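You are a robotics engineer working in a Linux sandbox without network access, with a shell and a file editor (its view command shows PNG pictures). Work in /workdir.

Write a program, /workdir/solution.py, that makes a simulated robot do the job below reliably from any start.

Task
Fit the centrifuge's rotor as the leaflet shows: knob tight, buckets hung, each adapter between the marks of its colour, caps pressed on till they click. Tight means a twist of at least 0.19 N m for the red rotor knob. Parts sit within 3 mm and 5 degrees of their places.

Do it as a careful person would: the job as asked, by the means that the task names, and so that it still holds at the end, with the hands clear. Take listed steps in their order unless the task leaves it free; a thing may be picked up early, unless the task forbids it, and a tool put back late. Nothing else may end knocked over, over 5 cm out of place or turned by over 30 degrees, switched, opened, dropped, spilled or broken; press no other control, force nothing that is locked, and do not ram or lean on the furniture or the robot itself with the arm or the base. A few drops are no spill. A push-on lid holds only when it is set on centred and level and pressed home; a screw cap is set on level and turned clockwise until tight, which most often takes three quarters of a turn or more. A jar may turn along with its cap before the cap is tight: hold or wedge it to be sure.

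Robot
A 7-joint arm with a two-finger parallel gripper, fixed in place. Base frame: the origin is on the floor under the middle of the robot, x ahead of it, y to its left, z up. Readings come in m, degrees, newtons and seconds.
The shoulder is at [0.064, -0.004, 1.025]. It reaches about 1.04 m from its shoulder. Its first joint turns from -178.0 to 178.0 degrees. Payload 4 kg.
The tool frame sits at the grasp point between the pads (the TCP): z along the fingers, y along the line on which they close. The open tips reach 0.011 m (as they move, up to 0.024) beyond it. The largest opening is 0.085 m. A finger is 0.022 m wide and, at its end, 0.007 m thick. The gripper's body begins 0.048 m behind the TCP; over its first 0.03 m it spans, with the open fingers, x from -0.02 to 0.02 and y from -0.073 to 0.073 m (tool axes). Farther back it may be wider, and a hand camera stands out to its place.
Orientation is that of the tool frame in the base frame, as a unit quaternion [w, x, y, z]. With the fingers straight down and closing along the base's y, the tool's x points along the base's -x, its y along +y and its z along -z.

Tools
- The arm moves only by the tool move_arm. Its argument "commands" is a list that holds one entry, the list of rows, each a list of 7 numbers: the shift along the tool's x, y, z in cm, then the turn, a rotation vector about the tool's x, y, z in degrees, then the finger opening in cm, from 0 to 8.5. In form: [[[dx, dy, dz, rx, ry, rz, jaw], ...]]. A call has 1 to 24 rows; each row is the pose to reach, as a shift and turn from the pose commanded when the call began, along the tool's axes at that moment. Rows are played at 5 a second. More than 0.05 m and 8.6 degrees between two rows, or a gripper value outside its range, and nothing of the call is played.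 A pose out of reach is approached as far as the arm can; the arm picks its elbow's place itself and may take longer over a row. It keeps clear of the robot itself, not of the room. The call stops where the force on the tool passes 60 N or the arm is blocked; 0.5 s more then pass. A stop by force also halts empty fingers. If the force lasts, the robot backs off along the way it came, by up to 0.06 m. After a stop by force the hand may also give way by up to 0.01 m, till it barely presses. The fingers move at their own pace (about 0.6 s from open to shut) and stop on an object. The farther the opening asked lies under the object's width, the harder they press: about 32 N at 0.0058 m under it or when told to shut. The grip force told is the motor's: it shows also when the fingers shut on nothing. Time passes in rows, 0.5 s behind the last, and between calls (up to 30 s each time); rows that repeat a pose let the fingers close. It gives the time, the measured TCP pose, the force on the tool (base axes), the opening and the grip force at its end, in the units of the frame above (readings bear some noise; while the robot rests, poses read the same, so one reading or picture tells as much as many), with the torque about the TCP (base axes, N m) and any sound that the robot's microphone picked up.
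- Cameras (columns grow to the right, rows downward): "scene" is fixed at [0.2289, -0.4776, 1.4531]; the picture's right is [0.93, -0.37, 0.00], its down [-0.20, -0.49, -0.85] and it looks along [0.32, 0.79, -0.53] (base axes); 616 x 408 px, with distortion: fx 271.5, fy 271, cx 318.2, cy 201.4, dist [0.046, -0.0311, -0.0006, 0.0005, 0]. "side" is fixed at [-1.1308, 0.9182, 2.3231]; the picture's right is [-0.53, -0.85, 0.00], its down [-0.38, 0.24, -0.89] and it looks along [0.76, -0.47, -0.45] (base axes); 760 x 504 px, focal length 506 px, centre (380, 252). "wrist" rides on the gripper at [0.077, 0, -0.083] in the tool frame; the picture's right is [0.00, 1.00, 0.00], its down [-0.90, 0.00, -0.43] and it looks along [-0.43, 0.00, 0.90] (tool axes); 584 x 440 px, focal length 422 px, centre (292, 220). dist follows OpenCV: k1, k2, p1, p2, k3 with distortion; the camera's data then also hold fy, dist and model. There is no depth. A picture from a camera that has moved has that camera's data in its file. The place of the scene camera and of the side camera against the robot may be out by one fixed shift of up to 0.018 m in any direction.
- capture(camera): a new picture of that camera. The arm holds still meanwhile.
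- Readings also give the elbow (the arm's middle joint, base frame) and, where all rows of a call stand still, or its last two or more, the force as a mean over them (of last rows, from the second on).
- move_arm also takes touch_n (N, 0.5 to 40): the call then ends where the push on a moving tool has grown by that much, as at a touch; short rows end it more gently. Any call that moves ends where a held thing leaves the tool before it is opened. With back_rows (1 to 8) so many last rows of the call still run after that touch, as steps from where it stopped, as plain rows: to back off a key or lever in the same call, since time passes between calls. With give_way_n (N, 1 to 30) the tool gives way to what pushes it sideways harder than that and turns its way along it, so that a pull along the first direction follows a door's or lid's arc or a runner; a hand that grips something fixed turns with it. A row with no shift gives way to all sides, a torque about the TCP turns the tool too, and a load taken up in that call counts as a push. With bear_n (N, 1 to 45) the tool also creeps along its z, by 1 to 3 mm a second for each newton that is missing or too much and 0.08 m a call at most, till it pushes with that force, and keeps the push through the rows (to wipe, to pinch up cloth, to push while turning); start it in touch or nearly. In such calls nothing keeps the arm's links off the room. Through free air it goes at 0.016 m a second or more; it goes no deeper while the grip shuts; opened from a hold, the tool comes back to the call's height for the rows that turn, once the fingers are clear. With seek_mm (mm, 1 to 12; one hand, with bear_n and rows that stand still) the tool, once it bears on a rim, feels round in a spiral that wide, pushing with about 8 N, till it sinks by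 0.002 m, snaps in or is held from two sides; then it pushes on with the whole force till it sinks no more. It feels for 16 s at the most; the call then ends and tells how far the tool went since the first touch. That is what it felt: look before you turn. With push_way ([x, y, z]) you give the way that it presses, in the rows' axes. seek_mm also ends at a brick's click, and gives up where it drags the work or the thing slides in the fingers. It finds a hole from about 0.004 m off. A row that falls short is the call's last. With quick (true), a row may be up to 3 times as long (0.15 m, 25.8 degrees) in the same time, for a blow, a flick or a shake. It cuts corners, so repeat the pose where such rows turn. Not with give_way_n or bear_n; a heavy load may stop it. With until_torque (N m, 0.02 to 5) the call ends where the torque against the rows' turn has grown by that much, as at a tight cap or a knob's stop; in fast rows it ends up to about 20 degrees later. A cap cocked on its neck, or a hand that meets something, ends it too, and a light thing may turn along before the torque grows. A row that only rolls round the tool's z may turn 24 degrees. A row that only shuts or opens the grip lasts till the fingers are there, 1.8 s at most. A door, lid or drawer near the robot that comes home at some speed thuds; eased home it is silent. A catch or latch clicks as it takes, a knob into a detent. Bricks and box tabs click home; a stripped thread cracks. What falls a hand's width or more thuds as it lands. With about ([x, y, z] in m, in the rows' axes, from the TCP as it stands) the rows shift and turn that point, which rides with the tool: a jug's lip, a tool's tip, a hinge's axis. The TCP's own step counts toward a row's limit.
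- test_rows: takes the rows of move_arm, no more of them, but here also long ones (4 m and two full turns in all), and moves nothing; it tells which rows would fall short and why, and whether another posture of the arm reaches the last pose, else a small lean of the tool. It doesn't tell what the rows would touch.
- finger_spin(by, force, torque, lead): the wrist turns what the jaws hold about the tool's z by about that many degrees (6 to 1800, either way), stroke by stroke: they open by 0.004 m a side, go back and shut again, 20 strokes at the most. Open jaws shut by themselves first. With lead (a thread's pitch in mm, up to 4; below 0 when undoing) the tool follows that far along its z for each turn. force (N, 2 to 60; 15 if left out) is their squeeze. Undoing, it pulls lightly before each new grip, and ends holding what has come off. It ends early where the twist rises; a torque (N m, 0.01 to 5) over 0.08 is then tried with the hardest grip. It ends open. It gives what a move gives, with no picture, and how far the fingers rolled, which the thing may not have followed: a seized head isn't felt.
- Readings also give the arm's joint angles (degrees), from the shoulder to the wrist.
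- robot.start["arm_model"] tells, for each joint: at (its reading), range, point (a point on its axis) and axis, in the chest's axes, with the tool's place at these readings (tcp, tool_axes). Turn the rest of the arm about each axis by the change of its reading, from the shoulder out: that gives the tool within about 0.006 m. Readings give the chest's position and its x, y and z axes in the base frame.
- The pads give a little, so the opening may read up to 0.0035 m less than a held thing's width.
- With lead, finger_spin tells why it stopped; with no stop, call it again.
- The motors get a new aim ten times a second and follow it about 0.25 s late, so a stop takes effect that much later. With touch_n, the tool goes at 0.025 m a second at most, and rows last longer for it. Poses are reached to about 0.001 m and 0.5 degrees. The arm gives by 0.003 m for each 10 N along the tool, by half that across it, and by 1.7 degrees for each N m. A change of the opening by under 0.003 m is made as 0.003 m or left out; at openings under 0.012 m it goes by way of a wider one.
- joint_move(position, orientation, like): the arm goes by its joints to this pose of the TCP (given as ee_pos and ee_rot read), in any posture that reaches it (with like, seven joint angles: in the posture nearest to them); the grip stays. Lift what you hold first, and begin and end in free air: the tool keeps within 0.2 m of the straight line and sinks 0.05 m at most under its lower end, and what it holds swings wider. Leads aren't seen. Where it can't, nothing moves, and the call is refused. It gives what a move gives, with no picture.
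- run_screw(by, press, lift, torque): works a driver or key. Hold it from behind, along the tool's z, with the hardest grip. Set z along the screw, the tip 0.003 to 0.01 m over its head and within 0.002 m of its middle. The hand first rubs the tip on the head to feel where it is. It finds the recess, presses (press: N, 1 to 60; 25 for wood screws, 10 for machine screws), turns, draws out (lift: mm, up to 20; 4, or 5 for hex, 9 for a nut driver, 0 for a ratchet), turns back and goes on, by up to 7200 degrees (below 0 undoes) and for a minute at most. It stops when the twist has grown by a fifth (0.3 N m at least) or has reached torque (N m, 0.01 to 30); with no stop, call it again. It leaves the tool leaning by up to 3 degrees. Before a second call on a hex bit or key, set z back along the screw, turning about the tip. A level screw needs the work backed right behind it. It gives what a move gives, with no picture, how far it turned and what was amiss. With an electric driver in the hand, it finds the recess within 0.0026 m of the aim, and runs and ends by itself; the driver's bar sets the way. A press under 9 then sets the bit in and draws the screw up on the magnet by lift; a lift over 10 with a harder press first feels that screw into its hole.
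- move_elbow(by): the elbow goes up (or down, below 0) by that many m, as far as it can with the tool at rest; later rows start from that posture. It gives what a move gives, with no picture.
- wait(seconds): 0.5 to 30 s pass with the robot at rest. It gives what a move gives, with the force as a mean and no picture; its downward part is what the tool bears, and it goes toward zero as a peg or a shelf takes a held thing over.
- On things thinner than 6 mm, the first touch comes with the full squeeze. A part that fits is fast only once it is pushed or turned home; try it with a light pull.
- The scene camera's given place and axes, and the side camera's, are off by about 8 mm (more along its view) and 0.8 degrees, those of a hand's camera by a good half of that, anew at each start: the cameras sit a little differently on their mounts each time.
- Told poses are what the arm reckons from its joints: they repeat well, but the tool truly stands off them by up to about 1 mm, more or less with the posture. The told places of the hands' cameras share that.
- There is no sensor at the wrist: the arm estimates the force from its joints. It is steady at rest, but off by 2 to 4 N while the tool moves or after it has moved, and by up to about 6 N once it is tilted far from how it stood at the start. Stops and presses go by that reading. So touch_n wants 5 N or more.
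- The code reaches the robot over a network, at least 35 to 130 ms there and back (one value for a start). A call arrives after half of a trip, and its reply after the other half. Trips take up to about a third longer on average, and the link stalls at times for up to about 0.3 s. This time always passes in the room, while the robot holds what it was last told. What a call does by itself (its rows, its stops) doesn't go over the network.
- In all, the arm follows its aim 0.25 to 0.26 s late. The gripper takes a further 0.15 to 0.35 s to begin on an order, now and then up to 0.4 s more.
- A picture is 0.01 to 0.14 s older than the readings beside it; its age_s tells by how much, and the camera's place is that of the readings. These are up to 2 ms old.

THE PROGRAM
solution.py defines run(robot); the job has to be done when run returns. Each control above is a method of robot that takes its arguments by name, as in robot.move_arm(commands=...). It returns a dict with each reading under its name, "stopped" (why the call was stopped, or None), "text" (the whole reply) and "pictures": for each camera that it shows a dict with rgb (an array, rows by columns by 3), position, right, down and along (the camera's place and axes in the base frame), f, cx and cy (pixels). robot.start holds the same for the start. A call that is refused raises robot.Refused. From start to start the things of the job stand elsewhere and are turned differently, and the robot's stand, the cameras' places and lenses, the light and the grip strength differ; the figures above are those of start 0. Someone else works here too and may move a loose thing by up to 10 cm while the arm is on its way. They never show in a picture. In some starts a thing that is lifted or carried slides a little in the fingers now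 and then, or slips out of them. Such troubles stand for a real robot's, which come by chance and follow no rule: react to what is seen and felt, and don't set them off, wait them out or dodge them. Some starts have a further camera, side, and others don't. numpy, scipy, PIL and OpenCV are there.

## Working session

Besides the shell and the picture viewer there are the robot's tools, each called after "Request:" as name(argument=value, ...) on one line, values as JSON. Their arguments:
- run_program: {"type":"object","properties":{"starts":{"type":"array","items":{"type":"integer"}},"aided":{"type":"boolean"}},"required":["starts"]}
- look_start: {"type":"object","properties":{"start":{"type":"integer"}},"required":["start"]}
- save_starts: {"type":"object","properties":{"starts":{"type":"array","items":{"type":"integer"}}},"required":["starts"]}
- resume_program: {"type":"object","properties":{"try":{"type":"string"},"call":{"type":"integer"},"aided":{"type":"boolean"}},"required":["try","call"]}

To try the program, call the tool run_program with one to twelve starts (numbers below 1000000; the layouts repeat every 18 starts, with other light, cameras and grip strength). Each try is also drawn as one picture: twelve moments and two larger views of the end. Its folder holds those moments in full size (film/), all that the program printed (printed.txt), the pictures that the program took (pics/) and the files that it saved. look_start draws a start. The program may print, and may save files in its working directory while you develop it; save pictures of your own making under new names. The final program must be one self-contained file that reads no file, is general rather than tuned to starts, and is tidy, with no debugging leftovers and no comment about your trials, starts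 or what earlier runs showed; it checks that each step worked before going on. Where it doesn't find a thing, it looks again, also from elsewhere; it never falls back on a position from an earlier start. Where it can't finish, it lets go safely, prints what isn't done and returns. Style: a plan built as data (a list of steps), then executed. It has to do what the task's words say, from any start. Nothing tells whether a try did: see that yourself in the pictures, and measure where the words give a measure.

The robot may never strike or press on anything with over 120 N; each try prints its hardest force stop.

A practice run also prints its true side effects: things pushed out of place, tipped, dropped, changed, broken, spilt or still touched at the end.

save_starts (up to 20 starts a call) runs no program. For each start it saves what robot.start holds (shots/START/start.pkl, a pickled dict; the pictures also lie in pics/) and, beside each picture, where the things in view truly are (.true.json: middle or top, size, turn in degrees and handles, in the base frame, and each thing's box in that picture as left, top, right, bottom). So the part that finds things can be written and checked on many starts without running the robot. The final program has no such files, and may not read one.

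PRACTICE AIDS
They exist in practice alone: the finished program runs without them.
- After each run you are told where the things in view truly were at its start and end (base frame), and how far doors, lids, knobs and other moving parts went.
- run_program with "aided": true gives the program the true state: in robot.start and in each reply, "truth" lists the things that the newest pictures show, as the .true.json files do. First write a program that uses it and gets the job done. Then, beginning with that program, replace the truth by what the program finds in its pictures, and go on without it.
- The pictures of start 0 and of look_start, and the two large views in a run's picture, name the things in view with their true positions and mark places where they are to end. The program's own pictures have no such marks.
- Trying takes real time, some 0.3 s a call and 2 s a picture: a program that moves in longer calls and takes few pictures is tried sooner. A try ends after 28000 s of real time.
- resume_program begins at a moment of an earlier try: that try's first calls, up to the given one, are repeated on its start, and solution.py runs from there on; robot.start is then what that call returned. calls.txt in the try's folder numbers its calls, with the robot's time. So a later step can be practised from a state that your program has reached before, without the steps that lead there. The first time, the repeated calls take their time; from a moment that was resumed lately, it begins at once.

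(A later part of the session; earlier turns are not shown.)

Request:
run_program(starts=[1,2,3,4,5,6], aided=true)

```text
start 1: the program ran to its end; ended at 133 s after 75 calls; force stops 0; side effects: none; picture: runs/008_start1/film.png
truly, at the start (base frame, m): rotor middle [0.232, 0.474, 0.755], turned -34.0 degrees; rotor bucket middle [0.507, 0.113, 0.778], turned 76.0 degrees; yellow tube adapter middle [0.392, 0.605, 0.783], turned -60.0 degrees; rotor bucket middle [0.567, 0.044, 0.778], turned -48.0 degrees; blue tube adapter middle [0.356, 0.551, 0.783], turned -107.0 degrees; rotor bucket middle [0.581, 0.186, 0.778], turned -53.0 degrees; yellow tube adapter middle [0.22, 0.682, 0.783], turned -73.0 degrees; rotor bucket middle [0.623, 0.105, 0.778], turned -54.0 degrees; blue tube adapter middle [0.145, 0.629, 0.783], turned -43.0 degrees; red rotor knob middle [0.081, 0.575, 0.75], turned -58.0 degrees; green bucket cap middle [0.695, 0.343, 0.753], turned 172.0 degrees; green bucket cap middle [0.69, 0.174, 0.753], turned -83.0 degrees; green bucket cap middle [0.661, -0.015, 0.753], turned -62.0 degrees; green bucket cap middle [0.749, 0.101, 0.753], turned -16.0 degrees; swing-out centrifuge lid middle [0.581, 0.47, 1.038], turned to 115.0 degrees (shut 0.0, open 115.0)
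truly, at the end (base frame, m): rotor middle [0.233, 0.475, 0.755], turned -34.0 degrees; rotor bucket middle [0.507, 0.113, 0.778], turned 76.0 degrees; yellow tube adapter middle [0.392, 0.605, 0.783], turned -60.0 degrees; rotor bucket middle [0.567, 0.044, 0.778], turned -52.0 degrees; blue tube adapter middle [0.356, 0.551, 0.783], turned -107.0 degrees; rotor bucket middle [0.581, 0.186, 0.778], turned -53.0 degrees; yellow tube adapter middle [0.22, 0.682, 0.783], turned -73.0 degrees; rotor bucket middle [0.623, 0.105, 0.778], turned -54.0 degrees; blue tube adapter middle [0.144, 0.629, 0.783], turned -42.0 degrees; red rotor knob middle [0.081, 0.576, 0.75], turned -59.0 degrees; green bucket cap middle [0.69, 0.174, 0.753], turned -83.0 degrees; green bucket cap middle [0.712, -0.089, 0.753], turned -62.0 degrees; green bucket cap middle [0.749, 0.101, 0.753], turned -16.0 degrees
truly, parts that move: swing-out centrifuge lid turns from 0 (shut) to 115 (open) degrees: 115 at the start, 115 to 115 on the way, 115 at the end
   [41.6 30.   0.  74.7  0.  75.3  1.4] [41.6, 30.0, 0.1, 74.7, -0.2, 75.4, 1.5]
REL adapter carry [ 1. -0. 55.] 275 0 0.0367 None None
J t 94.5 pos [0.1447, 0.6293, 0.9993] err [-0.3  0.3 -0.7] [-0.04  0.11  0.12] F [0.9, -0.7, -0.8] M [0.15, 0.14, 0.09] w 0.0367 29.9 stop None 
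     [ 82.2  49.6   0.   38.1   0.   92.2 -39.2] [81.7, 49.8, -1.5, 38.0, 1.1, 92.3, -39.7]
REL adapter back [ 0.  0. 54.] 275 0 0.0367 None None
REL adapter down [-1. -0. 54.] 275 0 0.0367 None None
J t 106.3 pos [0.6278, 0.1449, 1.0998] err [ 0.1 -0.1 -0.2] [ 0.24  0.23 -0.06] F [-1.0, -1.5, -1.2] M [0.32, -0.24, 0.2] w 0.0535 0.0 stop None 
     [  5.5  21.2   0.   76.8 -19.1  60.5  43.7] [5.4, 21.3, -0.2, 76.7, -19.1, 60.6, 43.5]
J t 109.5 pos [0.5668, 0.0443, 0.9503] err [-0.2  0.3  0.3] [-0.11 -0.   -0.09] F [-0.2, -0.3, 0.5] M [0.08, 0.05, 0.03] w 0.0535 0.2 stop None 
     [ 4.8 31.5  0.  81.7  0.  66.8 -1.8] [5.2, 31.4, 0.5, 81.8, -0.1, 66.7, -1.9]
REL bucket grip [ 0. -1. 45.] 309 0 0.0496 None None
REL bucket lift [ 0. -1. 44.] 309 0 0.0496 None None
J t 118.7 pos [0.4438, 0.3431, 0.9999] err [ 0.1  0.5 -0.1] [ 0.21  0.08 -0.03] F [0.6, -1.6, 0.0] M [0.24, 0.07, -0.05] w 0.0496 29.6 stop None 
     [41.6 30.   0.  74.7  0.  75.3  1.4] [41.1, 30.0, -0.8, 74.7, 0.2, 75.2, 1.1]
REL bucket carry [ 1. -0. 44.] 309 0 0.0496 None None
J t 121.3 pos [0.5668, 0.0436, 1.0002] err [-0.2 -0.4  0.2] [-0.23 -0.01 -0.09] F [-0.8, -0.2, -1.1] M [0.02, 0.0, -0.11] w 0.0496 30.2 stop None 
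     [ 4.8 29.3  0.  75.9  0.  74.8 -1.8] [5.8, 29.1, 1.5, 76.0, -0.5, 74.8, -1.5]
REL bucket back [ 0. -1. 44.] 309 0 0.0496 None None
REL bucket down [ 0. -0. 45.] 305 0 0.0493 None None
STOP t 125.0 pos [0.5668, 0.0438, 0.8228] err [-0.2 -0.2  3.3] [-0.23 -0.01 -0.09] F [-0.5, -1.3, 0.5] M [0.29, -0.18, -0.03] w 0.0493 28.8 stop stopped in row 6: the force on the tool changed by as much as was asked; the commanded pose now lies on the row's line, as far along as the tool got 
J t 130.2 pos [0.6607, -0.0156, 0.9483] err [-0.3 -0.6 -1.7] [0.12 0.11 0.16] F [-0.9, -1.3, 1.0] M [0.14, 0.0, 0.01] w 0.0644 0.0 stop None 
     [-1.6 44.3  0.  57.8  0.  77.8 -5.5] [-1.0, 44.3, 1.5, 58.1, -1.2, 77.7, -4.5]
MOVED late {'name': 'green bucket cap', 'centre': [0.661, -0.015, 0.753], 'size': [0.051, 0.051, 0.026], 'yaw': -62.0, 'tilt': 0, 'foot_top_z': [0.74, 0.766]} {'name': 'green bucket cap', 'centre': [0.676, -0.036, 0.753], 'size': [0.051, 0.051, 0.026], 'yaw': -62.0, 'tilt': 0, 'foot_top_z': [0.74, 0.766]}

start 2: the program ran to its end; ended at 130 s after 71 calls; force stops 0; side effects: none; picture: runs/008_start2/film.png
truly, at the start (base frame, m): rotor middle [0.28, 0.506, 0.755], turned 33.0 degrees; rotor bucket middle [0.544, 0.124, 0.778], turned -11.0 degrees; yellow tube adapter middle [0.421, 0.536, 0.783], turned -26.0 degrees; rotor bucket middle [0.589, 0.037, 0.778], turned -50.0 degrees; blue tube adapter middle [0.387, 0.599, 0.783], turned -39.0 degrees; rotor bucket middle [0.608, 0.2, 0.778], turned -39.0 degrees; yellow tube adapter middle [0.317, 0.648, 0.783], turned -43.0 degrees; rotor bucket middle [0.659, 0.097, 0.778], turned -152.0 degrees; blue tube adapter middle [0.216, 0.655, 0.783], turned -74.0 degrees; red rotor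 knob middle [0.113, 0.552, 0.75], turned -142.0 degrees; green bucket cap middle [0.722, 0.258, 0.753], turned -145.0 degrees; green bucket cap middle [0.731, 0.162, 0.753], turned -73.0 degrees; green bucket cap middle [0.68, -0.053, 0.753], turned -27.0 degrees; green bucket cap middle [0.767, 0.053, 0.753], turned -24.0 degrees
truly, at the end (base frame, m): rotor middle [0.28, 0.506, 0.755], turned 32.0 degrees; rotor bucket middle [0.544, 0.124, 0.778], turned -11.0 degrees; yellow tube adapter middle [0.421, 0.536, 0.783], turned -26.0 degrees; rotor bucket middle [0.588, 0.037, 0.778], turned -50.0 degrees; blue tube adapter middle [0.387, 0.599, 0.783], turned -39.0 degrees; rotor bucket middle [0.608, 0.2, 0.778], turned -39.0 degrees; yellow tube adapter middle [0.317, 0.648, 0.783], turned -43.0 degrees; rotor bucket middle [0.659, 0.097, 0.778], turned -152.0 degrees; blue tube adapter middle [0.216, 0.655, 0.783], turned -74.0 degrees; red rotor knob middle [0.114, 0.553, 0.75], turned -142.0 degrees; green bucket cap middle [0.722, 0.258, 0.753], turned -145.0 degrees; green bucket cap middle [0.731, 0.162, 0.753], turned -73.0 degrees; green bucket cap middle [0.681, -0.054, 0.753], turned -27.0 degrees; green bucket cap middle [0.767, 0.053, 0.753], turned -24.0 degrees
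truly, parts that move: swing-out centrifuge lid turns from 0 (shut) to 115 (open) degrees: 115 at the start, 115 to 115 on the way, 115 at the end
, 63.8, 40.7]
J t 87.6 pos [0.5891, 0.0371, 0.9493] err [ 0.1  0.1 -0.7] [ 0.1  -0.24 -0.06] F [0.6, 0.7, -0.2] M [0.1, 0.15, 0.1] w 0.0497 0.0 stop None 
     [  3.9  34.3   0.   76.8   0.   68.9 -12.6] [4.7, 34.1, 1.6, 77.2, -0.9, 68.5, -11.9]
REL bucket grip [-0.  0. 45.] 319 0 0.0497 None None
REL bucket lift [-1.  0. 45.] 319 0 0.0497 None None
J t 96.4 pos [0.5048, 0.3488, 1.0002] err [-0.2  0.1  0.2] [ 0.11  0.04 -0.01] F [-0.3, 1.0, -1.0] M [0.04, -0.18, 0.16] w 0.0497 33.5 stop None 
     [38.  37.3  0.  61.9 -0.  80.8  3.3] [37.9, 37.2, -0.1, 61.9, 0.0, 80.7, 3.3]
REL bucket carry [-1.  0. 45.] 319 0 0.0497 None None
J t 99.5 pos [0.5891, 0.037, 0.9997] err [ 0.1  0.  -0.3] [-0.22  0.13  0.16] F [-0.2, 0.3, -1.1] M [0.06, -0.11, -0.11] w 0.0497 34.0 stop None 
     [  3.9  32.2   0.   71.   -0.   76.8 -12.6] [4.1, 32.3, 0.2, 70.7, 0.1, 77.1, -12.5]
REL bucket back [-1. -0. 45.] 319 0 0.0497 None None
REL bucket down [-1. -0. 44.] 319 0 0.0497 None None
STOP t 102.8 pos [0.5889, 0.0369, 0.8229] err [-0.1 -0.1  3.4] [-0.22  0.13  0.16] F [-0.1, 1.3, 0.8] M [0.06, 0.07, 0.05] w 0.0497 34.3 stop stopped in row 6: the force on the tool changed by as much as was asked; the commanded pose now lies on the row's line, as far along as the tool got 
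J t 107.9 pos [0.6798, -0.0527, 0.9497] err [-0.2  0.3 -0.3] [0.   0.   0.16] F [-0.2, 1.0, 0.2] M [-0.03, -0.03, 0.06] w 0.064 0.0 stop None 
     [-5.  47.8  0.  51.  -0.  81.2 -3.8] [-4.5, 47.7, 1.3, 51.2, -1.0, 81.1, -3.1]
REL cap grip [ 1.  1. 14.] 342 0 0.0508 None None
REL cap lift [ 1. -0. 14.] 342 0 0.0508 None None
J t 119.8 pos [0.505, 0.3483, 0.9992] err [ 0.  -0.4 -0.8] [-0.25  0.03 -0.01] F [0.2, 0.3, 0.0] M [0.25, 0.19, -0.11] w 0.0508 34.0 stop None 
     [38.  37.3  0.  61.9 -0.  80.8  3.3] [38.1, 37.5, 0.2, 61.7, 0.0, 81.0, 3.4]
REL cap carry [ 1.  0. 14.] 342 0 0.0508 None None
J t 122.6 pos [0.6803, -0.0532, 0.9994] err [ 0.3 -0.2 -0.6] [ 0.11 -0.01 -0.06] F [-0.5, 1.9, -0.8] M [-0.07, 0.01, 0.02] w 0.0508 33.5 stop None 
     [-5.  47.   0.  43.4 -0.  89.6 -3.8] [-4.9, 47.1, 0.5, 43.3, -0.5, 89.6, -3.6]
REL cap back [ 1. -0. 14.] 342 0 0.0508 None None
REL cap down [ 0.  1. 14.] 342 0 0.0508 None None
STOP t 126.7 pos [0.6809, -0.0535, 0.7668] err [ 0.9 -0.5  3.8] [ 0.11 -0.01 -0.06] F [-0.4, 0.1, -0.7] M [0.04, -0.09, 0.09] w 0.0508 33.4 stop stopped in row 6: the force on the tool changed by as much as was asked; the commanded pose now lies on the row's line, as far along as the tool got

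start 3: the program ran to its end; ended at 150 s after 84 calls; force stops 0; side effects: none; picture: runs/008_start3/film.png
truly, at the start (base frame, m): rotor middle [0.3, 0.433, 0.755], turned 142.0 degrees; rotor bucket middle [0.565, 0.058, 0.778], turned 87.0 degrees; yellow tube adapter middle [0.435, 0.492, 0.783], turned -59.0 degrees; rotor bucket middle [0.614, -0.022, 0.778], turned -58.0 degrees; blue tube adapter middle [0.394, 0.544, 0.783], turned 134.0 degrees; rotor bucket middle [0.643, 0.119, 0.778], turned 123.0 degrees; yellow tube adapter middle [0.345, 0.651, 0.783], turned -58.0 degrees; rotor bucket middle [0.689, 0.06, 0.778], turned -43.0 degrees; blue tube adapter middle [0.234, 0.561, 0.783], turned -54.0 degrees; red rotor knob middle [0.129, 0.486, 0.75], turned 94.0 degrees; green bucket cap middle [0.71, 0.175, 0.753], turned 8.0 degrees; green bucket cap middle [0.817, 0.117, 0.753], turned -53.0 degrees; green bucket cap middle [0.655, -0.114, 0.753], turned -58.0 degrees; green bucket cap middle [0.778, -0.03, 0.753], turned -76.0 degrees
truly, at the end (base frame, m): rotor middle [0.301, 0.433, 0.755], turned 142.0 degrees; rotor bucket middle [0.565, 0.058, 0.778], turned 87.0 degrees; yellow tube adapter middle [0.435, 0.492, 0.783], turned -59.0 degrees; rotor bucket middle [0.614, -0.022, 0.778], turned -62.0 degrees; blue tube adapter middle [0.394, 0.544, 0.783], turned 134.0 degrees; rotor bucket middle [0.643, 0.119, 0.778], turned 123.0 degrees; yellow tube adapter middle [0.345, 0.651, 0.783], turned -58.0 degrees; rotor bucket middle [0.689, 0.06, 0.778], turned -43.0 degrees; blue tube adapter middle [0.235, 0.562, 0.783], turned -54.0 degrees; red rotor knob middle [0.132, 0.488, 0.75], turned 85.0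 degrees; green bucket cap middle [0.71, 0.175, 0.753], turned 8.0 degrees; green bucket cap middle [0.817, 0.117, 0.753], turned -53.0 degrees; green bucket cap middle [0.655, -0.115, 0.753], turned -58.0 degrees; green bucket cap middle [0.778, -0.03, 0.753], turned -76.0 degrees
truly, parts that move: swing-out centrifuge lid turns from 0 (shut) to 115 (open) degrees: 115 at the start, 115 to 115 on the way, 115 at the end
 0.0364 None None
REL adapter down [ 1. -0. 55.] 245 0 0.0364 None None
J t 106.3 pos [0.6816, 0.0786, 1.1002] err [ 0.2 -0.2  0.2] [ 0.   -0.01  0.09] F [3.7, 1.4, 0.1] M [-0.2, 0.56, 0.19] w 0.0536 0.1 stop None 
     [ -1.9  28.    0.   66.2 -20.3  65.8  47.6] [-1.6, 28.1, 0.5, 66.1, -20.6, 65.9, 47.7]
J t 109.9 pos [0.6143, -0.022, 0.9495] err [ 0.3  0.  -0.5] [-0.12 -0.1   0.28] F [2.6, 0.0, 3.1] M [0.14, 0.28, 0.03] w 0.0536 0.0 stop None 
     [-2.4 37.5  0.  70.9  0.  71.6 -7. ] [-1.6, 37.5, 1.4, 71.0, -0.8, 71.5, -6.2]
REL bucket grip [ 0.  0. 45.] 312 0 0.0497 None None
REL bucket lift [ 0.  0. 44.] 312 0 0.0497 None None
J t 118.6 pos [0.5055, 0.2844, 1.0] err [-0.4  0.5  0. ] [ 0.18  0.19 -0.16] F [1.9, -0.7, -1.6] M [0.18, 0.19, 0.06] w 0.0497 33.2 stop None 
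     [32.3 32.   0.  71.4  0.  76.7  8.2] [31.8, 32.0, -0.8, 71.3, 0.2, 76.7, 7.9]
REL bucket carry [ 0.  1. 45.] 312 0 0.0497 None None
J t 121.0 pos [0.6142, -0.0224, 0.9995] err [ 0.2 -0.4 -0.5] [-0.01 -0.11 -0.07] F [1.8, -0.1, 0.2] M [0.06, 0.15, 0.32] w 0.0497 32.2 stop None 
     [-2.4 35.7  0.  64.8  0.  79.5 -7. ] [-1.6, 35.6, 1.5, 65.0, -0.8, 79.4, -6.5]
REL bucket back [-0.  1. 44.] 308 0 0.0497 None None
REL bucket down [ 0.  0. 45.] 307 0 0.0497 None None
J t 129.8 pos [0.655, -0.1135, 0.9513] err [0.  0.5 1.3] [-0.02 -0.23  0.05] F [1.0, 0.8, -0.1] M [-0.04, 0.18, 0.17] w 0.0644 0.1 stop None 
     [-11.   45.    0.   56.5   0.   78.5   1.5] [-10.7, 44.9, 0.5, 56.5, -0.3, 78.5, 1.7]
REL cap grip [ 0.  1. 13.] 311 0 0.0508 None None
REL cap lift [ 0.  1. 14.] 312 0 0.0508 None None
J t 139.8 pos [0.5057, 0.2842, 1.0007] err [-0.2  0.3  0.7] [-0.07 -0.15 -0.31] F [0.3, 0.9, 1.8] M [-0.14, 0.07, 0.09] w 0.0508 33.4 stop None 
     [32.3 32.   0.  71.4  0.  76.7  8.2] [32.2, 31.9, -0.5, 71.4, 0.4, 76.7, 7.7]
REL cap carry [ 0.  0. 14.] 311 0 0.0508 None None
J t 142.5 pos [0.6554, -0.1143, 1.0006] err [ 0.4 -0.3  0.6] [ 0.11 -0.01 -0.07] F [-1.0, -1.0, -0.7] M [0.26, -0.11, 0.28] w 0.0508 33.8 stop None 
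     [-11.   43.9   0.   49.4   0.   86.6   1.5] [-10.5, 44.0, 1.5, 49.2, -1.1, 86.9, 2.1]
REL cap back [-0.  1. 14.] 312 0 0.0508 None None
REL cap down [ 0.  1. 14.] 311 0 0.0508 None None
STOP t 147.0 pos [0.655, -0.1143, 0.7665] err [ 0.  -0.3  3.5] [ 0.11 -0.01  0.05] F [2.0, -0.4, 2.3] M [0.21, 0.22, 0.07] w 0.0508 33.5 stop stopped in row 6: the force on the tool changed by as much as was asked; the commanded pose now lies on the row's line, as far along as the tool got

start 4: the program crashed; ended at 31 s after 14 calls; force stops 0; side effects: none; picture: runs/008_start4/film.png
truly, at the start (base frame, m): rotor middle [0.168, 0.458, 0.755], turned -38.0 degrees; rotor bucket middle [0.455, 0.141, 0.778], turned 98.0 degrees; yellow tube adapter middle [0.329, 0.595, 0.783], turned -71.0 degrees; rotor bucket middle [0.552, 0.07, 0.778], turned 49.0 degrees; blue tube adapter middle [0.23, 0.586, 0.783], turned -43.0 degrees; rotor bucket middle [0.538, 0.194, 0.778], turned -59.0 degrees; yellow tube adapter middle [0.178, 0.632, 0.783], turned -5.0 degrees; rotor bucket middle [0.602, 0.13, 0.778], turned -46.0 degrees; blue tube adapter middle [0.083, 0.606, 0.783], turned -160.0 degrees; red rotor knob middle [0.038, 0.519, 0.75], turned -66.0 degrees; green bucket cap middle [0.612, 0.283, 0.753], turned -37.0 degrees; green bucket cap middle [0.692, 0.195, 0.753], turned -51.0 degrees; green bucket cap middle [0.589, -0.022, 0.753], turned -43.0 degrees; green bucket cap middle [0.724, 0.105, 0.753], turned -34.0 degrees; swing-out centrifuge lid middle [0.513, 0.486, 1.038], turned to 115.0 degrees (shut 0.0, open 115.0)
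truly, at the end (base frame, m): rotor middle [0.168, 0.458, 0.755], turned -38.0 degrees; yellow tube adapter middle [0.329, 0.595, 0.783], turned -71.0 degrees; rotor bucket middle [0.552, 0.07, 0.778], turned 49.0 degrees; blue tube adapter middle [0.23, 0.586, 0.783], turned -43.0 degrees; rotor bucket middle [0.538, 0.194, 0.778], turned -59.0 degrees; yellow tube adapter middle [0.178, 0.632, 0.783], turned -5.0 degrees; rotor bucket middle [0.602, 0.13, 0.778], turned -46.0 degrees; blue tube adapter middle [0.083, 0.606, 0.783], turned -160.0 degrees; red rotor knob middle [0.038, 0.519, 0.75], turned -66.0 degrees; green bucket cap middle [0.612, 0.283, 0.753], turned -37.0 degrees; green bucket cap middle [0.692, 0.195, 0.753], turned -51.0 degrees; green bucket cap middle [0.589, -0.022, 0.753], turned -43.0 degrees; green bucket cap middle [0.724, 0.105, 0.753], turned -34.0 degrees; swing-out centrifuge lid middle [0.513, 0.486, 1.038], turned to 115.0 degrees (shut 0.0, open 115.0)
truly, parts that move: swing-out centrifuge lid turns from 0 (shut) to 115 (open) degrees: 115 at the start, 115 to 115 on the way, 115 at the end
J t 6.6 pos [0.2507, 0.4078, 1.2198] err [ 0.5 -0.  -0.2] [-0.15 -0.11 -0.28] F [1.2, -0.1, -0.1] M [0.06, 0.03, -0.13] w 0.0853 0.1 stop None 
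     [64.7 -3.6  0.  86.7 -0.2 64.9  0.3] [68.4, -3.6, 3.1, 86.6, 0.7, 65.0, -0.5]
J t 8.8 pos [0.4288, 0.2574, 1.2201] err [ 0.2 -0.7  0.1] [-0.01 -0.04  0.13] F [1.6, 0.5, -0.2] M [0.04, 0.29, -0.11] w 0.0853 0.0 stop None 
     [34.7 -3.6  0.  86.7 -0.2 64.9  0.3] [40.6, -3.8, 5.5, 86.9, 0.4, 64.9, 0.1]
J t 11.2 pos [0.5088, 0.0386, 1.22] err [ 0.5 -0.6  0. ] [ 0.27  0.18 -0.15] F [0.5, 1.1, 1.1] M [-0.02, 0.13, -0.29] w 0.0853 0.2 stop None 
     [ 4.7 -3.6  0.  86.7 -0.2 64.9  0.3] [9.6, -3.6, 4.7, 86.7, 0.1, 65.0, -0.1]
J t 14.0 pos [0.3911, 0.3421, 1.0501] err [-0.4 -0.3  0.1] [-0.11  0.   -0.11] F [1.4, 0.6, -0.1] M [0.11, 0.15, -0.09] w 0.0853 0.1 stop None 
     [ 44.3   7.1   0.  103.7  -3.3  44.3   7.4] [41.0, 7.3, -3.9, 103.5, -2.2, 44.5, 6.3]
J t 19.2 pos [0.3913, 0.3424, 0.9502] err [-0.2 -0.   0.2] [ 0.36 -0.01  0.1 ] F [1.0, 0.1, -0.3] M [-0.12, 0.09, 0.0] w 0.0853 0.0 stop None 
     [45.8 27.5  0.  88.6  0.  63.9 94. ] [45.7, 27.3, 0.0, 88.9, -0.3, 63.5, 94.4]
J t 29.1 pos [0.3916, 0.342, 0.9501] err [ 0.1 -0.4  0.1] [ 0.07 -0.15  0.25] F [1.9, 0.3, -0.9] M [-0.12, 0.32, 0.0] w 0.0853 0.1 stop None 
     [ 45.8  27.5   0.   88.6   0.   63.9 -86. ] [46.3, 27.4, 0.8, 88.8, -0.3, 63.7, -85.5]
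Traceback (most recent call last):
  File "solution.py", line 128, in run
    if s > 0: jmove(a, k, c+l*s+[0, 0, 1.15], down(fy+180, -50)); r = a.snap('leaf')
              ~~~~~^^^^^^^^^^^^^^^^^^^^^^^^^^^^^^^^^^^^^^^^^^^^^
  File "solution.py", line 92, in jmove
    a.last = a.r.joint_move(position=[float(v) for v in p], orientation=[float(v) for v in (w, x, y, z)], like=[float(v) for v in q])
             ~~~~~~~~~~~~~~^^^^^^^^^^^^^^^^^^^^^^^^^^^^^^^^^^^^^^^^^^^^^^^^^^^^^^^^^^^^^^^^^^^^^^^^^^^^^^^^^^^^^^^^^^^^^^^^^^^^^^^^^^
Refused: it found no way there; nothing moved

start 5: the program ran to its end; ended at 155 s after 84 calls; force stops 0; side effects: none; picture: runs/008_start5/film.png
truly, at the start (base frame, m): rotor middle [0.229, 0.437, 0.755], turned 35.0 degrees; rotor bucket middle [0.472, 0.044, 0.778], turned -57.0 degrees; rotor bucket middle [0.536, -0.026, 0.778], turned -50.0 degrees; blue tube adapter middle [0.373, 0.643, 0.783], turned 55.0 degrees; rotor bucket middle [0.548, 0.141, 0.778], turned -61.0 degrees; yellow tube adapter middle [0.275, 0.679, 0.783], turned -46.0 degrees; rotor bucket middle [0.605, 0.061, 0.778], turned -18.0 degrees; blue tube adapter middle [0.161, 0.614, 0.783], turned -76.0 degrees; red rotor knob middle [0.095, 0.535, 0.75], turned -74.0 degrees; green bucket cap middle [0.685, 0.252, 0.753], turned 34.0 degrees; green bucket cap middle [0.69, 0.124, 0.753], turned -40.0 degrees; green bucket cap middle [0.622, -0.059, 0.753], turned -42.0 degrees; green bucket cap middle [0.766, 0.035, 0.753], turned -46.0 degrees; swing-out centrifuge lid middle [0.587, 0.429, 1.038], turned to 115.0 degrees (shut 0.0, open 115.0)
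truly, at the end (base frame, m): rotor middle [0.229, 0.437, 0.755], turned 36.0 degrees; rotor bucket middle [0.472, 0.043, 0.778], turned -56.0 degrees; rotor bucket middle [0.536, -0.026, 0.778], turned -50.0 degrees; blue tube adapter middle [0.373, 0.643, 0.783], turned 55.0 degrees; rotor bucket middle [0.548, 0.141, 0.778], turned -61.0 degrees; yellow tube adapter middle [0.275, 0.679, 0.783], turned -46.0 degrees; rotor bucket middle [0.605, 0.061, 0.778], turned -18.0 degrees; blue tube adapter middle [0.133, 0.531, 0.758], turned 18.0 degrees; red rotor knob middle [0.091, 0.534, 0.75], turned -76.0 degrees; green bucket cap middle [0.685, 0.252, 0.753], turned 34.0 degrees; green bucket cap middle [0.69, 0.124, 0.753], turned -40.0 degrees; green bucket cap middle [0.605, -0.191, 0.753], turned -49.0 degrees; green bucket cap middle [0.766, 0.035, 0.753], turned -46.0 degrees
truly, parts that move: swing-out centrifuge lid turns from 0 (shut) to 115 (open) degrees: 115 at the start, 115 to 115 on the way, 115 at the end
.23, -0.11, -0.42] w 0.0535 0.0 stop None 
     [  0.9  19.    0.   80.  -20.   60.1  46.1] [0.7, 19.2, -0.2, 79.6, -20.0, 60.7, 46.1]
J t 115.8 pos [0.4718, 0.0435, 0.9502] err [-0.2 -0.5  0.2] [ 0.23 -0.02  0.18] F [-2.6, -1.6, -0.7] M [0.23, -0.24, 0.04] w 0.0535 0.0 stop None 
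     [  5.9  20.    0.  100.7  -0.   59.3 -15.7] [6.3, 19.9, 0.8, 100.8, -0.5, 59.2, -14.9]
REL bucket grip [ 0. -0. 45.] 313 0 0.0499 None None
REL bucket lift [ 0.  0. 45.] 313 0 0.0499 None None
J t 124.5 pos [0.4439, 0.3089, 0.9996] err [-0.4  0.3 -0.4] [-0.22 -0.08  0.06] F [-1.3, 0.1, -1.5] M [-0.06, -0.38, 0.02] w 0.0499 39.8 stop None 
     [38.6 27.1  0.  79.5 -0.  73.4  1.6] [38.8, 27.1, 0.0, 79.5, 0.2, 73.4, 1.4]
REL bucket carry [ 0. -0. 45.] 313 0 0.0499 None None
J t 127.0 pos [0.4714, 0.0435, 0.9996] err [-0.6 -0.5 -0.4] [ 0.1  -0.12  0.07] F [-2.0, 0.5, -2.4] M [-0.2, -0.19, -0.04] w 0.0499 39.6 stop None 
     [  5.9  17.    0.   95.   -0.   68.  -15.7] [6.4, 16.8, 0.7, 95.3, -0.3, 67.8, -15.4]
REL bucket back [ 1.  0. 45.] 313 0 0.0499 None None
REL bucket down [-0. -0. 44.] 314 0 0.0499 None None
STOP t 130.5 pos [0.4719, 0.0436, 0.8226] err [-0.1 -0.4  3.1] [-0.01 -0.11  0.07] F [-2.8, -0.3, 0.2] M [0.09, -0.3, 0.06] w 0.0499 39.5 stop stopped in row 6: the force on the tool changed by as much as was asked; the commanded pose now lies on the row's line, as far along as the tool got 
J t 136.6 pos [0.622, -0.059, 0.9502] err [0.  0.  0.2] [-0.01 -0.11  0.07] F [-1.5, 0.2, 1.1] M [-0.13, -0.25, 0.02] w 0.0641 0.1 stop None 
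     [-6.1 38.9  0.  68.2 -0.  72.9 -3.7] [-5.9, 38.9, 0.5, 68.3, -0.4, 72.8, -3.4]
REL cap grip [ 0.  0. 13.] 328 0 0.0499 None None
REL cap lift [ 0.  0. 14.] 328 0 0.0499 None None
J t 145.6 pos [0.6179, -0.0082, 1.0003] err [ 1.736e+02 -3.168e+02  3.000e-01] [  0.51   0.31 -44.54] F [-1.6, 0.5, -0.1] M [-0.1, -0.32, -0.06] w 0.0036 3.2 stop the held thing left the tool; the commanded pose is now the measured one 
     [38.6 27.1  0.  79.5 -0.  73.4  1.6] [-1.7, 36.3, -0.7, 63.7, -0.1, 80.1, -3.3]
REL cap carry [  62. -135.  249.] 324 0 0.0036 the held thing left the tool; the commanded pose is now the measured one thud
J t 147.5 pos [0.622, -0.0587, 1.0007] err [0.  0.3 0.7] [ 0.23 -0.02  0.07] F [-1.4, 1.4, 0.1] M [-0.21, -0.1, -0.16] w 0.0 32.1 stop None 
     [-6.1 37.2  0.  62.  -0.  80.8 -3.7] [-5.7, 37.2, 1.0, 62.0, -0.8, 80.8, -3.2]
REL cap back [  6. 134. 247.] 321 0 0.0 None None
REL cap down [  6. 134.  33.] 321 0 0.0 None None

start 6: the program ran to its end; ended at 127 s after 71 calls; force stops 0; side effects: none; picture: runs/008_start6/film.png
truly, at the start (base frame, m): rotor middle [0.287, 0.455, 0.755], turned -24.0 degrees; rotor bucket middle [0.555, 0.106, 0.778], turned -35.0 degrees; yellow tube adapter middle [0.402, 0.539, 0.783], turned -46.0 degrees; rotor bucket middle [0.608, 0.053, 0.778], turned -45.0 degrees; blue tube adapter middle [0.356, 0.573, 0.783], turned -39.0 degrees; rotor bucket middle [0.614, 0.225, 0.778], turned -170.0 degrees; yellow tube adapter middle [0.231, 0.68, 0.783], turned 107.0 degrees; rotor bucket middle [0.671, 0.12, 0.778], turned -55.0 degrees; blue tube adapter middle [0.199, 0.607, 0.783], turned -116.0 degrees; red rotor knob middle [0.133, 0.505, 0.75], turned -52.0 degrees; green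 bucket cap middle [0.758, 0.327, 0.753], turned -73.0 degrees; green bucket cap middle [0.808, 0.182, 0.753], turned -73.0 degrees; green bucket cap middle [0.734, -0.009, 0.753], turned 136.0 degrees; green bucket cap middle [0.775, 0.08, 0.753], turned 66.0 degrees
truly, at the end (base frame, m): rotor middle [0.287, 0.455, 0.755], turned -27.0 degrees; rotor bucket middle [0.555, 0.106, 0.778], turned -35.0 degrees; yellow tube adapter middle [0.402, 0.539, 0.783], turned -46.0 degrees; rotor bucket middle [0.608, 0.054, 0.778], turned -46.0 degrees; blue tube adapter middle [0.356, 0.573, 0.783], turned -39.0 degrees; rotor bucket middle [0.614, 0.225, 0.778], turned -170.0 degrees; yellow tube adapter middle [0.231, 0.68, 0.783], turned 107.0 degrees; rotor bucket middle [0.671, 0.12, 0.778], turned -55.0 degrees; blue tube adapter middle [0.2, 0.607, 0.783], turned -116.0 degrees; red rotor knob middle [0.133, 0.505, 0.75], turned -52.0 degrees; green bucket cap middle [0.758, 0.327, 0.753], turned -73.0 degrees; green bucket cap middle [0.808, 0.182, 0.753], turned -73.0 degrees; green bucket cap middle [0.734, -0.009, 0.753], turned 136.0 degrees; green bucket cap middle [0.775, 0.08, 0.753], turned 66.0 degrees; swing-out centrifuge lid middle [0.627, 0.483, 1.038], turned to 115.0 degrees (shut 0.0, open 115.0)
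truly, parts that move: swing-out centrifuge lid turns from 0 (shut) to 115 (open) degrees: 115 at the start, 115 to 115 on the way, 115 at the end
 0.0312 None None
REL knob down [ 0. -0. 18.] 251 1 0.0312 None None
STOP t 75.3 pos [0.133, 0.5051, 0.7681] err [0.  0.1 3.1] [ 0.2   0.11 -0.07] F [-0.6, 0.7, -0.4] M [-0.06, -0.12, 0.03] w 0.0312 33.4 stop stopped in row 6: the force on the tool changed by as much as was asked; the commanded pose now lies on the row's line, as far along as the tool got 
J t 80.4 pos [0.1989, 0.6069, 0.9494] err [-0.1 -0.1 -0.6] [ 0.    0.   -0.14] F [-1.1, -1.1, -0.5] M [0.12, -0.12, -0.12] w 0.0504 0.0 stop None 
     [77.  47.8  0.  50.9 -0.  81.3 -9.9] [76.0, 48.0, -2.5, 50.9, 1.9, 81.2, -11.1]
REL adapter grip [-0.  0. 54.] 177 0 0.0369 None None
REL adapter lift [ 0. -0. 55.] 177 0 0.0369 None None
J t 90.2 pos [0.4988, 0.3451, 1.0005] err [ 0.2 -0.6  0.5] [-0.32 -0.14  0.24] F [-0.2, -0.1, -0.7] M [-0.09, 0.0, 0.08] w 0.0369 33.3 stop None 
     [38.1 36.3  0.  63.7 -0.  80.   9. ] [38.0, 36.2, -0.3, 63.7, 0.5, 80.1, 8.9]
REL adapter carry [ 0. -0. 55.] 177 0 0.0369 None None
J t 92.8 pos [0.1988, 0.6074, 0.9998] err [-0.2  0.4 -0.2] [ 0.    0.   -0.14] F [-0.5, 0.2, -1.4] M [-0.02, -0.1, -0.03] w 0.0369 34.1 stop None 
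     [77.  47.1  0.  43.2 -0.  89.7 -9.9] [76.6, 47.2, -1.2, 43.2, 0.8, 89.6, -10.5]
REL adapter back [-0.  0. 55.] 177 0 0.0369 None None
REL adapter down [-0.  0. 55.] 177 0 0.0369 None None
J t 103.1 pos [0.6965, 0.1617, 1.0996] err [ 0.2 -0.  -0.4] [-0.23 -0.02  0.18] F [0.3, 1.5, -0.1] M [-0.21, -0.05, -0.08] w 0.0536 0.0 stop None 
     [  5.7  32.5   0.   58.7 -19.5  68.2  45.3] [5.8, 32.6, -0.1, 58.6, -19.2, 68.3, 45.3]
J t 106.8 pos [0.6079, 0.0529, 0.9496] err [-0.1 -0.1 -0.4] [0.01 0.23 0.09] F [-1.0, 0.3, -1.5] M [-0.02, -0.2, -0.02] w 0.0536 0.1 stop None 
     [ 5.4 37.   0.  71.8 -0.  71.2 -8.3] [5.8, 37.1, 0.8, 71.6, -0.5, 71.5, -7.9]
REL bucket grip [-0.  1. 45.] 318 0 0.05 None None
REL bucket lift [-1. -0. 44.] 318 0 0.05 None None
J t 115.9 pos [0.4981, 0.3456, 0.9988] err [-0.5 -0.1 -1.2] [ 0.01  0.26 -0.38] F [-0.8, 0.2, -1.9] M [-0.01, -0.15, 0.08] w 0.05 33.6 stop None 
     [38.1 36.3  0.  63.7 -0.  80.   9. ] [37.5, 36.3, -1.1, 63.9, 0.4, 79.9, 8.3]
REL bucket carry [-0.  0. 44.] 317 0 0.05 None None
J t 119.0 pos [0.6077, 0.0538, 1.0] err [-0.3  0.8  0. ] [ 0.23 -0.01 -0.02] F [-0.3, 0.2, -2.2] M [-0.04, 0.01, -0.07] w 0.05 33.7 stop None 
     [ 5.4 35.1  0.  65.8 -0.  79.1 -8.3] [5.4, 35.0, 0.1, 66.0, -0.2, 79.0, -8.3]
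REL bucket back [-1.  0. 45.] 318 0 0.05 None None
REL bucket down [-1.  0. 45.] 317 0 0.05 None None
```

```bash
cd /workdir/runs; for d in 008*; do echo == $d; grep -E 'REL|MOVED|Error' $d/printed.txt | cut -c1-330; done
```

```text
== 008_start1
REL rotor grip [ 0. -0. 25.] 283 0 0.0353 None None
REL rotor lift [ 1. -0. 25.] 283 0 0.0347 None None
REL rotor carry [ 1. -1. 25.] 283 0 0.0347 None None
REL rotor back [-0. -0. 25.] 283 0 0.0347 None None
REL rotor down [-0. -0. 25.] 283 0 0.0347 None None
REL knob grip [-0.  0. 18.] 258 0 0.0311 None None
REL knob lift [ 1. -0. 18.] 258 0 0.0311 None None
REL knob carry [ 0. -0. 18.] 258 0 0.0311 None None
REL knob back [-0. -0. 18.] 258 0 0.0311 None None
REL knob down [-0.  0. 18.] 258 0 0.0311 None None
REL adapter grip [-0.  0. 55.] 274 0 0.0367 None None
REL adapter lift [ 0. -0. 55.] 275 0 0.0367 None None
REL adapter carry [ 1. -0. 55.] 275 0 0.0367 None None
REL adapter back [ 0.  0. 54.] 275 0 0.0367 None None
REL adapter down [-1. -0. 54.] 275 0 0.0367 None None
REL bucket grip [ 0. -1. 45.] 309 0 0.0496 None None
REL bucket lift [ 0. -1. 44.] 309 0 0.0496 None None
REL bucket carry [ 1. -0. 44.] 309 0 0.0496 None None
REL bucket back [ 0. -1. 44.] 309 0 0.0496 None None
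REL bucket down [ 0. -0. 45.] 305 0 0.0493 None None
MOVED late {'name': 'green bucket cap', 'centre': [0.661, -0.015, 0.753], 'size': [0.051, 0.051, 0.026], 'yaw': -62.0, 'tilt': 0, 'foot_top_z': [0.74, 0.766]} {'name': 'green bucket cap', 'centre': [0.676, -0.036, 0.753], 'size': [0.051, 0.051, 0.026], 'yaw': -62.0, 'tilt': 0, 'foot_top_z': [0.74, 0.766]}
== 008_start2
REL rotor grip [ 0.  0. 25.] 352 0 0.0356 None None
REL rotor lift [ 1.  0. 26.] 352 0 0.0356 None None
REL rotor carry [ 0.  0. 25.] 352 0 0.0356 None None
REL rotor back [ 0.  0. 25.] 352 0 0.0356 None None
REL rotor down [ 1.  0. 25.] 352 0 0.0356 None None
REL knob grip [ 1.  1. 18.] 177 0 0.032 None None
REL knob lift [ 1.  1. 18.] 177 0 0.032 None None
REL knob carry [-0.  0. 18.] 178 0 0.032 None None
REL knob back [ 1.  1. 18.] 177 1 0.032 None None
REL knob down [ 1.  1. 18.] 177 1 0.032 None None
REL bucket grip [-0.  0. 45.] 319 0 0.0497 None None
REL bucket lift [-1.  0. 45.] 319 0 0.0497 None None
REL bucket carry [-1.  0. 45.] 319 0 0.0497 None None
REL bucket back [-1. -0. 45.] 319 0 0.0497 None None
REL bucket down [-1. -0. 44.] 319 0 0.0497 None None
REL cap grip [ 1.  1. 14.] 342 0 0.0508 None None
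REL cap lift [ 1. -0. 14.] 342 0 0.0508 None None
REL cap carry [ 1.  0. 14.] 342 0 0.0508 None None
REL cap back [ 1. -0. 14.] 342 0 0.0508 None None
REL cap down [ 0.  1. 14.] 342 0 0.0508 None None
== 008_start3
REL rotor grip [ 0.  0. 25.] 72 0 0.0353 None None
REL rotor lift [-1.  1. 24.] 72 0 0.0353 None None
REL rotor carry [-0.  1. 25.] 71 0 0.0353 None None
REL rotor back [ 0.  0. 25.] 72 0 0.0353 None None
REL rotor down [-0.  0. 25.] 72 0 0.0353 None None
REL knob grip [ 0. -0. 18.] 54 0 0.0315 None None
REL knob lift [-0.  0. 18.] 53 0 0.0315 None None
REL knob carry [-1.  1. 18.] 53 0 0.0315 None None
REL knob back [-0.  1. 18.] 48 0 0.0311 None None
REL knob down [ 0.  0. 18.] 48 0 0.0311 None None
REL adapter grip [ 1.  0. 55.] 246 0 0.0364 None None
REL adapter lift [ 1.  0. 55.] 246 0 0.0364 None None
REL adapter carry [ 1.  1. 56.] 245 0 0.0364 None None
REL adapter back [ 1.  0. 55.] 245 0 0.0364 None None
REL adapter down [ 1. -0. 55.] 245 0 0.0364 None None
REL bucket grip [ 0.  0. 45.] 312 0 0.0497 None None
REL bucket lift [ 0.  0. 44.] 312 0 0.0497 None None
REL bucket carry [ 0.  1. 45.] 312 0 0.0497 None None
REL bucket back [-0.  1. 44.] 308 0 0.0497 None None
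REL bucket down [ 0.  0. 45.] 307 0 0.0497 None None
REL cap grip [ 0.  1. 13.] 311 0 0.0508 None None
REL cap lift [ 0.  1. 14.] 312 0 0.0508 None None
REL cap carry [ 0.  0. 14.] 311 0 0.0508 None None
REL cap back [-0.  1. 14.] 312 0 0.0508 None None
REL cap down [ 0.  1. 14.] 311 0 0.0508 None None
== 008_start4
== 008_start5
REL rotor grip [ 0.  0. 25.] 306 0 0.0355 None None
REL rotor lift [ 1. -0. 25.] 306 0 0.0355 None None
REL rotor carry [ 0.  0. 25.] 306 0 0.0355 None None
REL rotor back [ 1. -0. 25.] 305 0 0.0355 None None
REL rotor down [-0. -1. 25.] 306 0 0.0355 None None
REL knob grip [-0.  0. 18.] 236 0 0.0319 None None
REL knob lift [-0.  1. 18.] 236 0 0.0319 None None
REL knob carry [ 0.  1. 19.] 236 0 0.0319 None None
REL knob back [ 0.  0. 18.] 236 0 0.0319 None None
REL knob down [ 0.  0. 18.] 236 0 0.0319 None None
REL adapter grip [ 0.  0. 54.] 233 0 0.0365 None None
REL adapter lift [124.  45. 209.] 264 0 0.0 stopped in row 6: the held thing left the tool; the commanded pose is now the measured one thud
REL adapter carry [ 162. -301.  218.] 15 0 0.0 None None
REL adapter back [123.  46. 217.] 264 0 0.0 None None
REL adapter down [-82.  33. 100.] 328 90 0.0 None None
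REL bucket grip [ 0. -0. 45.] 313 0 0.0499 None None
REL bucket lift [ 0.  0. 45.] 313 0 0.0499 None None
REL bucket carry [ 0. -0. 45.] 313 0 0.0499 None None
REL bucket back [ 1.  0. 45.] 313 0 0.0499 None None
REL bucket down [-0. -0. 44.] 314 0 0.0499 None None
REL cap grip [ 0.  0. 13.] 328 0 0.0499 None None
REL cap lift [ 0.  0. 14.] 328 0 0.0499 None None
REL cap carry [  62. -135.  249.] 324 0 0.0036 the held thing left the tool; the commanded pose is now the measured one thud
REL cap back [  6. 134. 247.] 321 0 0.0 None None
REL cap down [  6. 134.  33.] 321 0 0.0 None None
== 008_start6
REL rotor grip [ 0.  0. 25.] 289 0 0.0352 None None
REL rotor lift [ 0.  0. 25.] 286 0 0.0348 None None
REL rotor carry [ 1.  0. 24.] 286 0 0.0348 None None
REL rotor back [ 1. -0. 25.] 286 0 0.0348 None None
REL rotor down [ 1.  0. 25.] 286 0 0.0348 None None
REL knob grip [-1. -0. 18.] 251 0 0.0312 None None
REL knob lift [-0.  1. 19.] 251 0 0.0312 None None
REL knob carry [-0. -1. 19.] 251 0 0.0312 None None
REL knob back [-0.  0. 19.] 251 0 0.0312 None None
REL knob down [ 0. -0. 18.] 251 1 0.0312 None None
REL adapter grip [-0.  0. 54.] 177 0 0.0369 None None
REL adapter lift [ 0. -0. 55.] 177 0 0.0369 None None
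REL adapter carry [ 0. -0. 55.] 177 0 0.0369 None None
REL adapter back [-0.  0. 55.] 177 0 0.0369 None None
REL adapter down [-0.  0. 55.] 177 0 0.0369 None None
REL bucket grip [-0.  1. 45.] 318 0 0.05 None None
REL bucket lift [-1. -0. 44.] 318 0 0.05 None None
REL bucket carry [-0.  0. 44.] 317 0 0.05 None None
REL bucket back [-1.  0. 45.] 318 0 0.05 None None
REL bucket down [-1.  0. 45.] 317 0 0.05 None None
```

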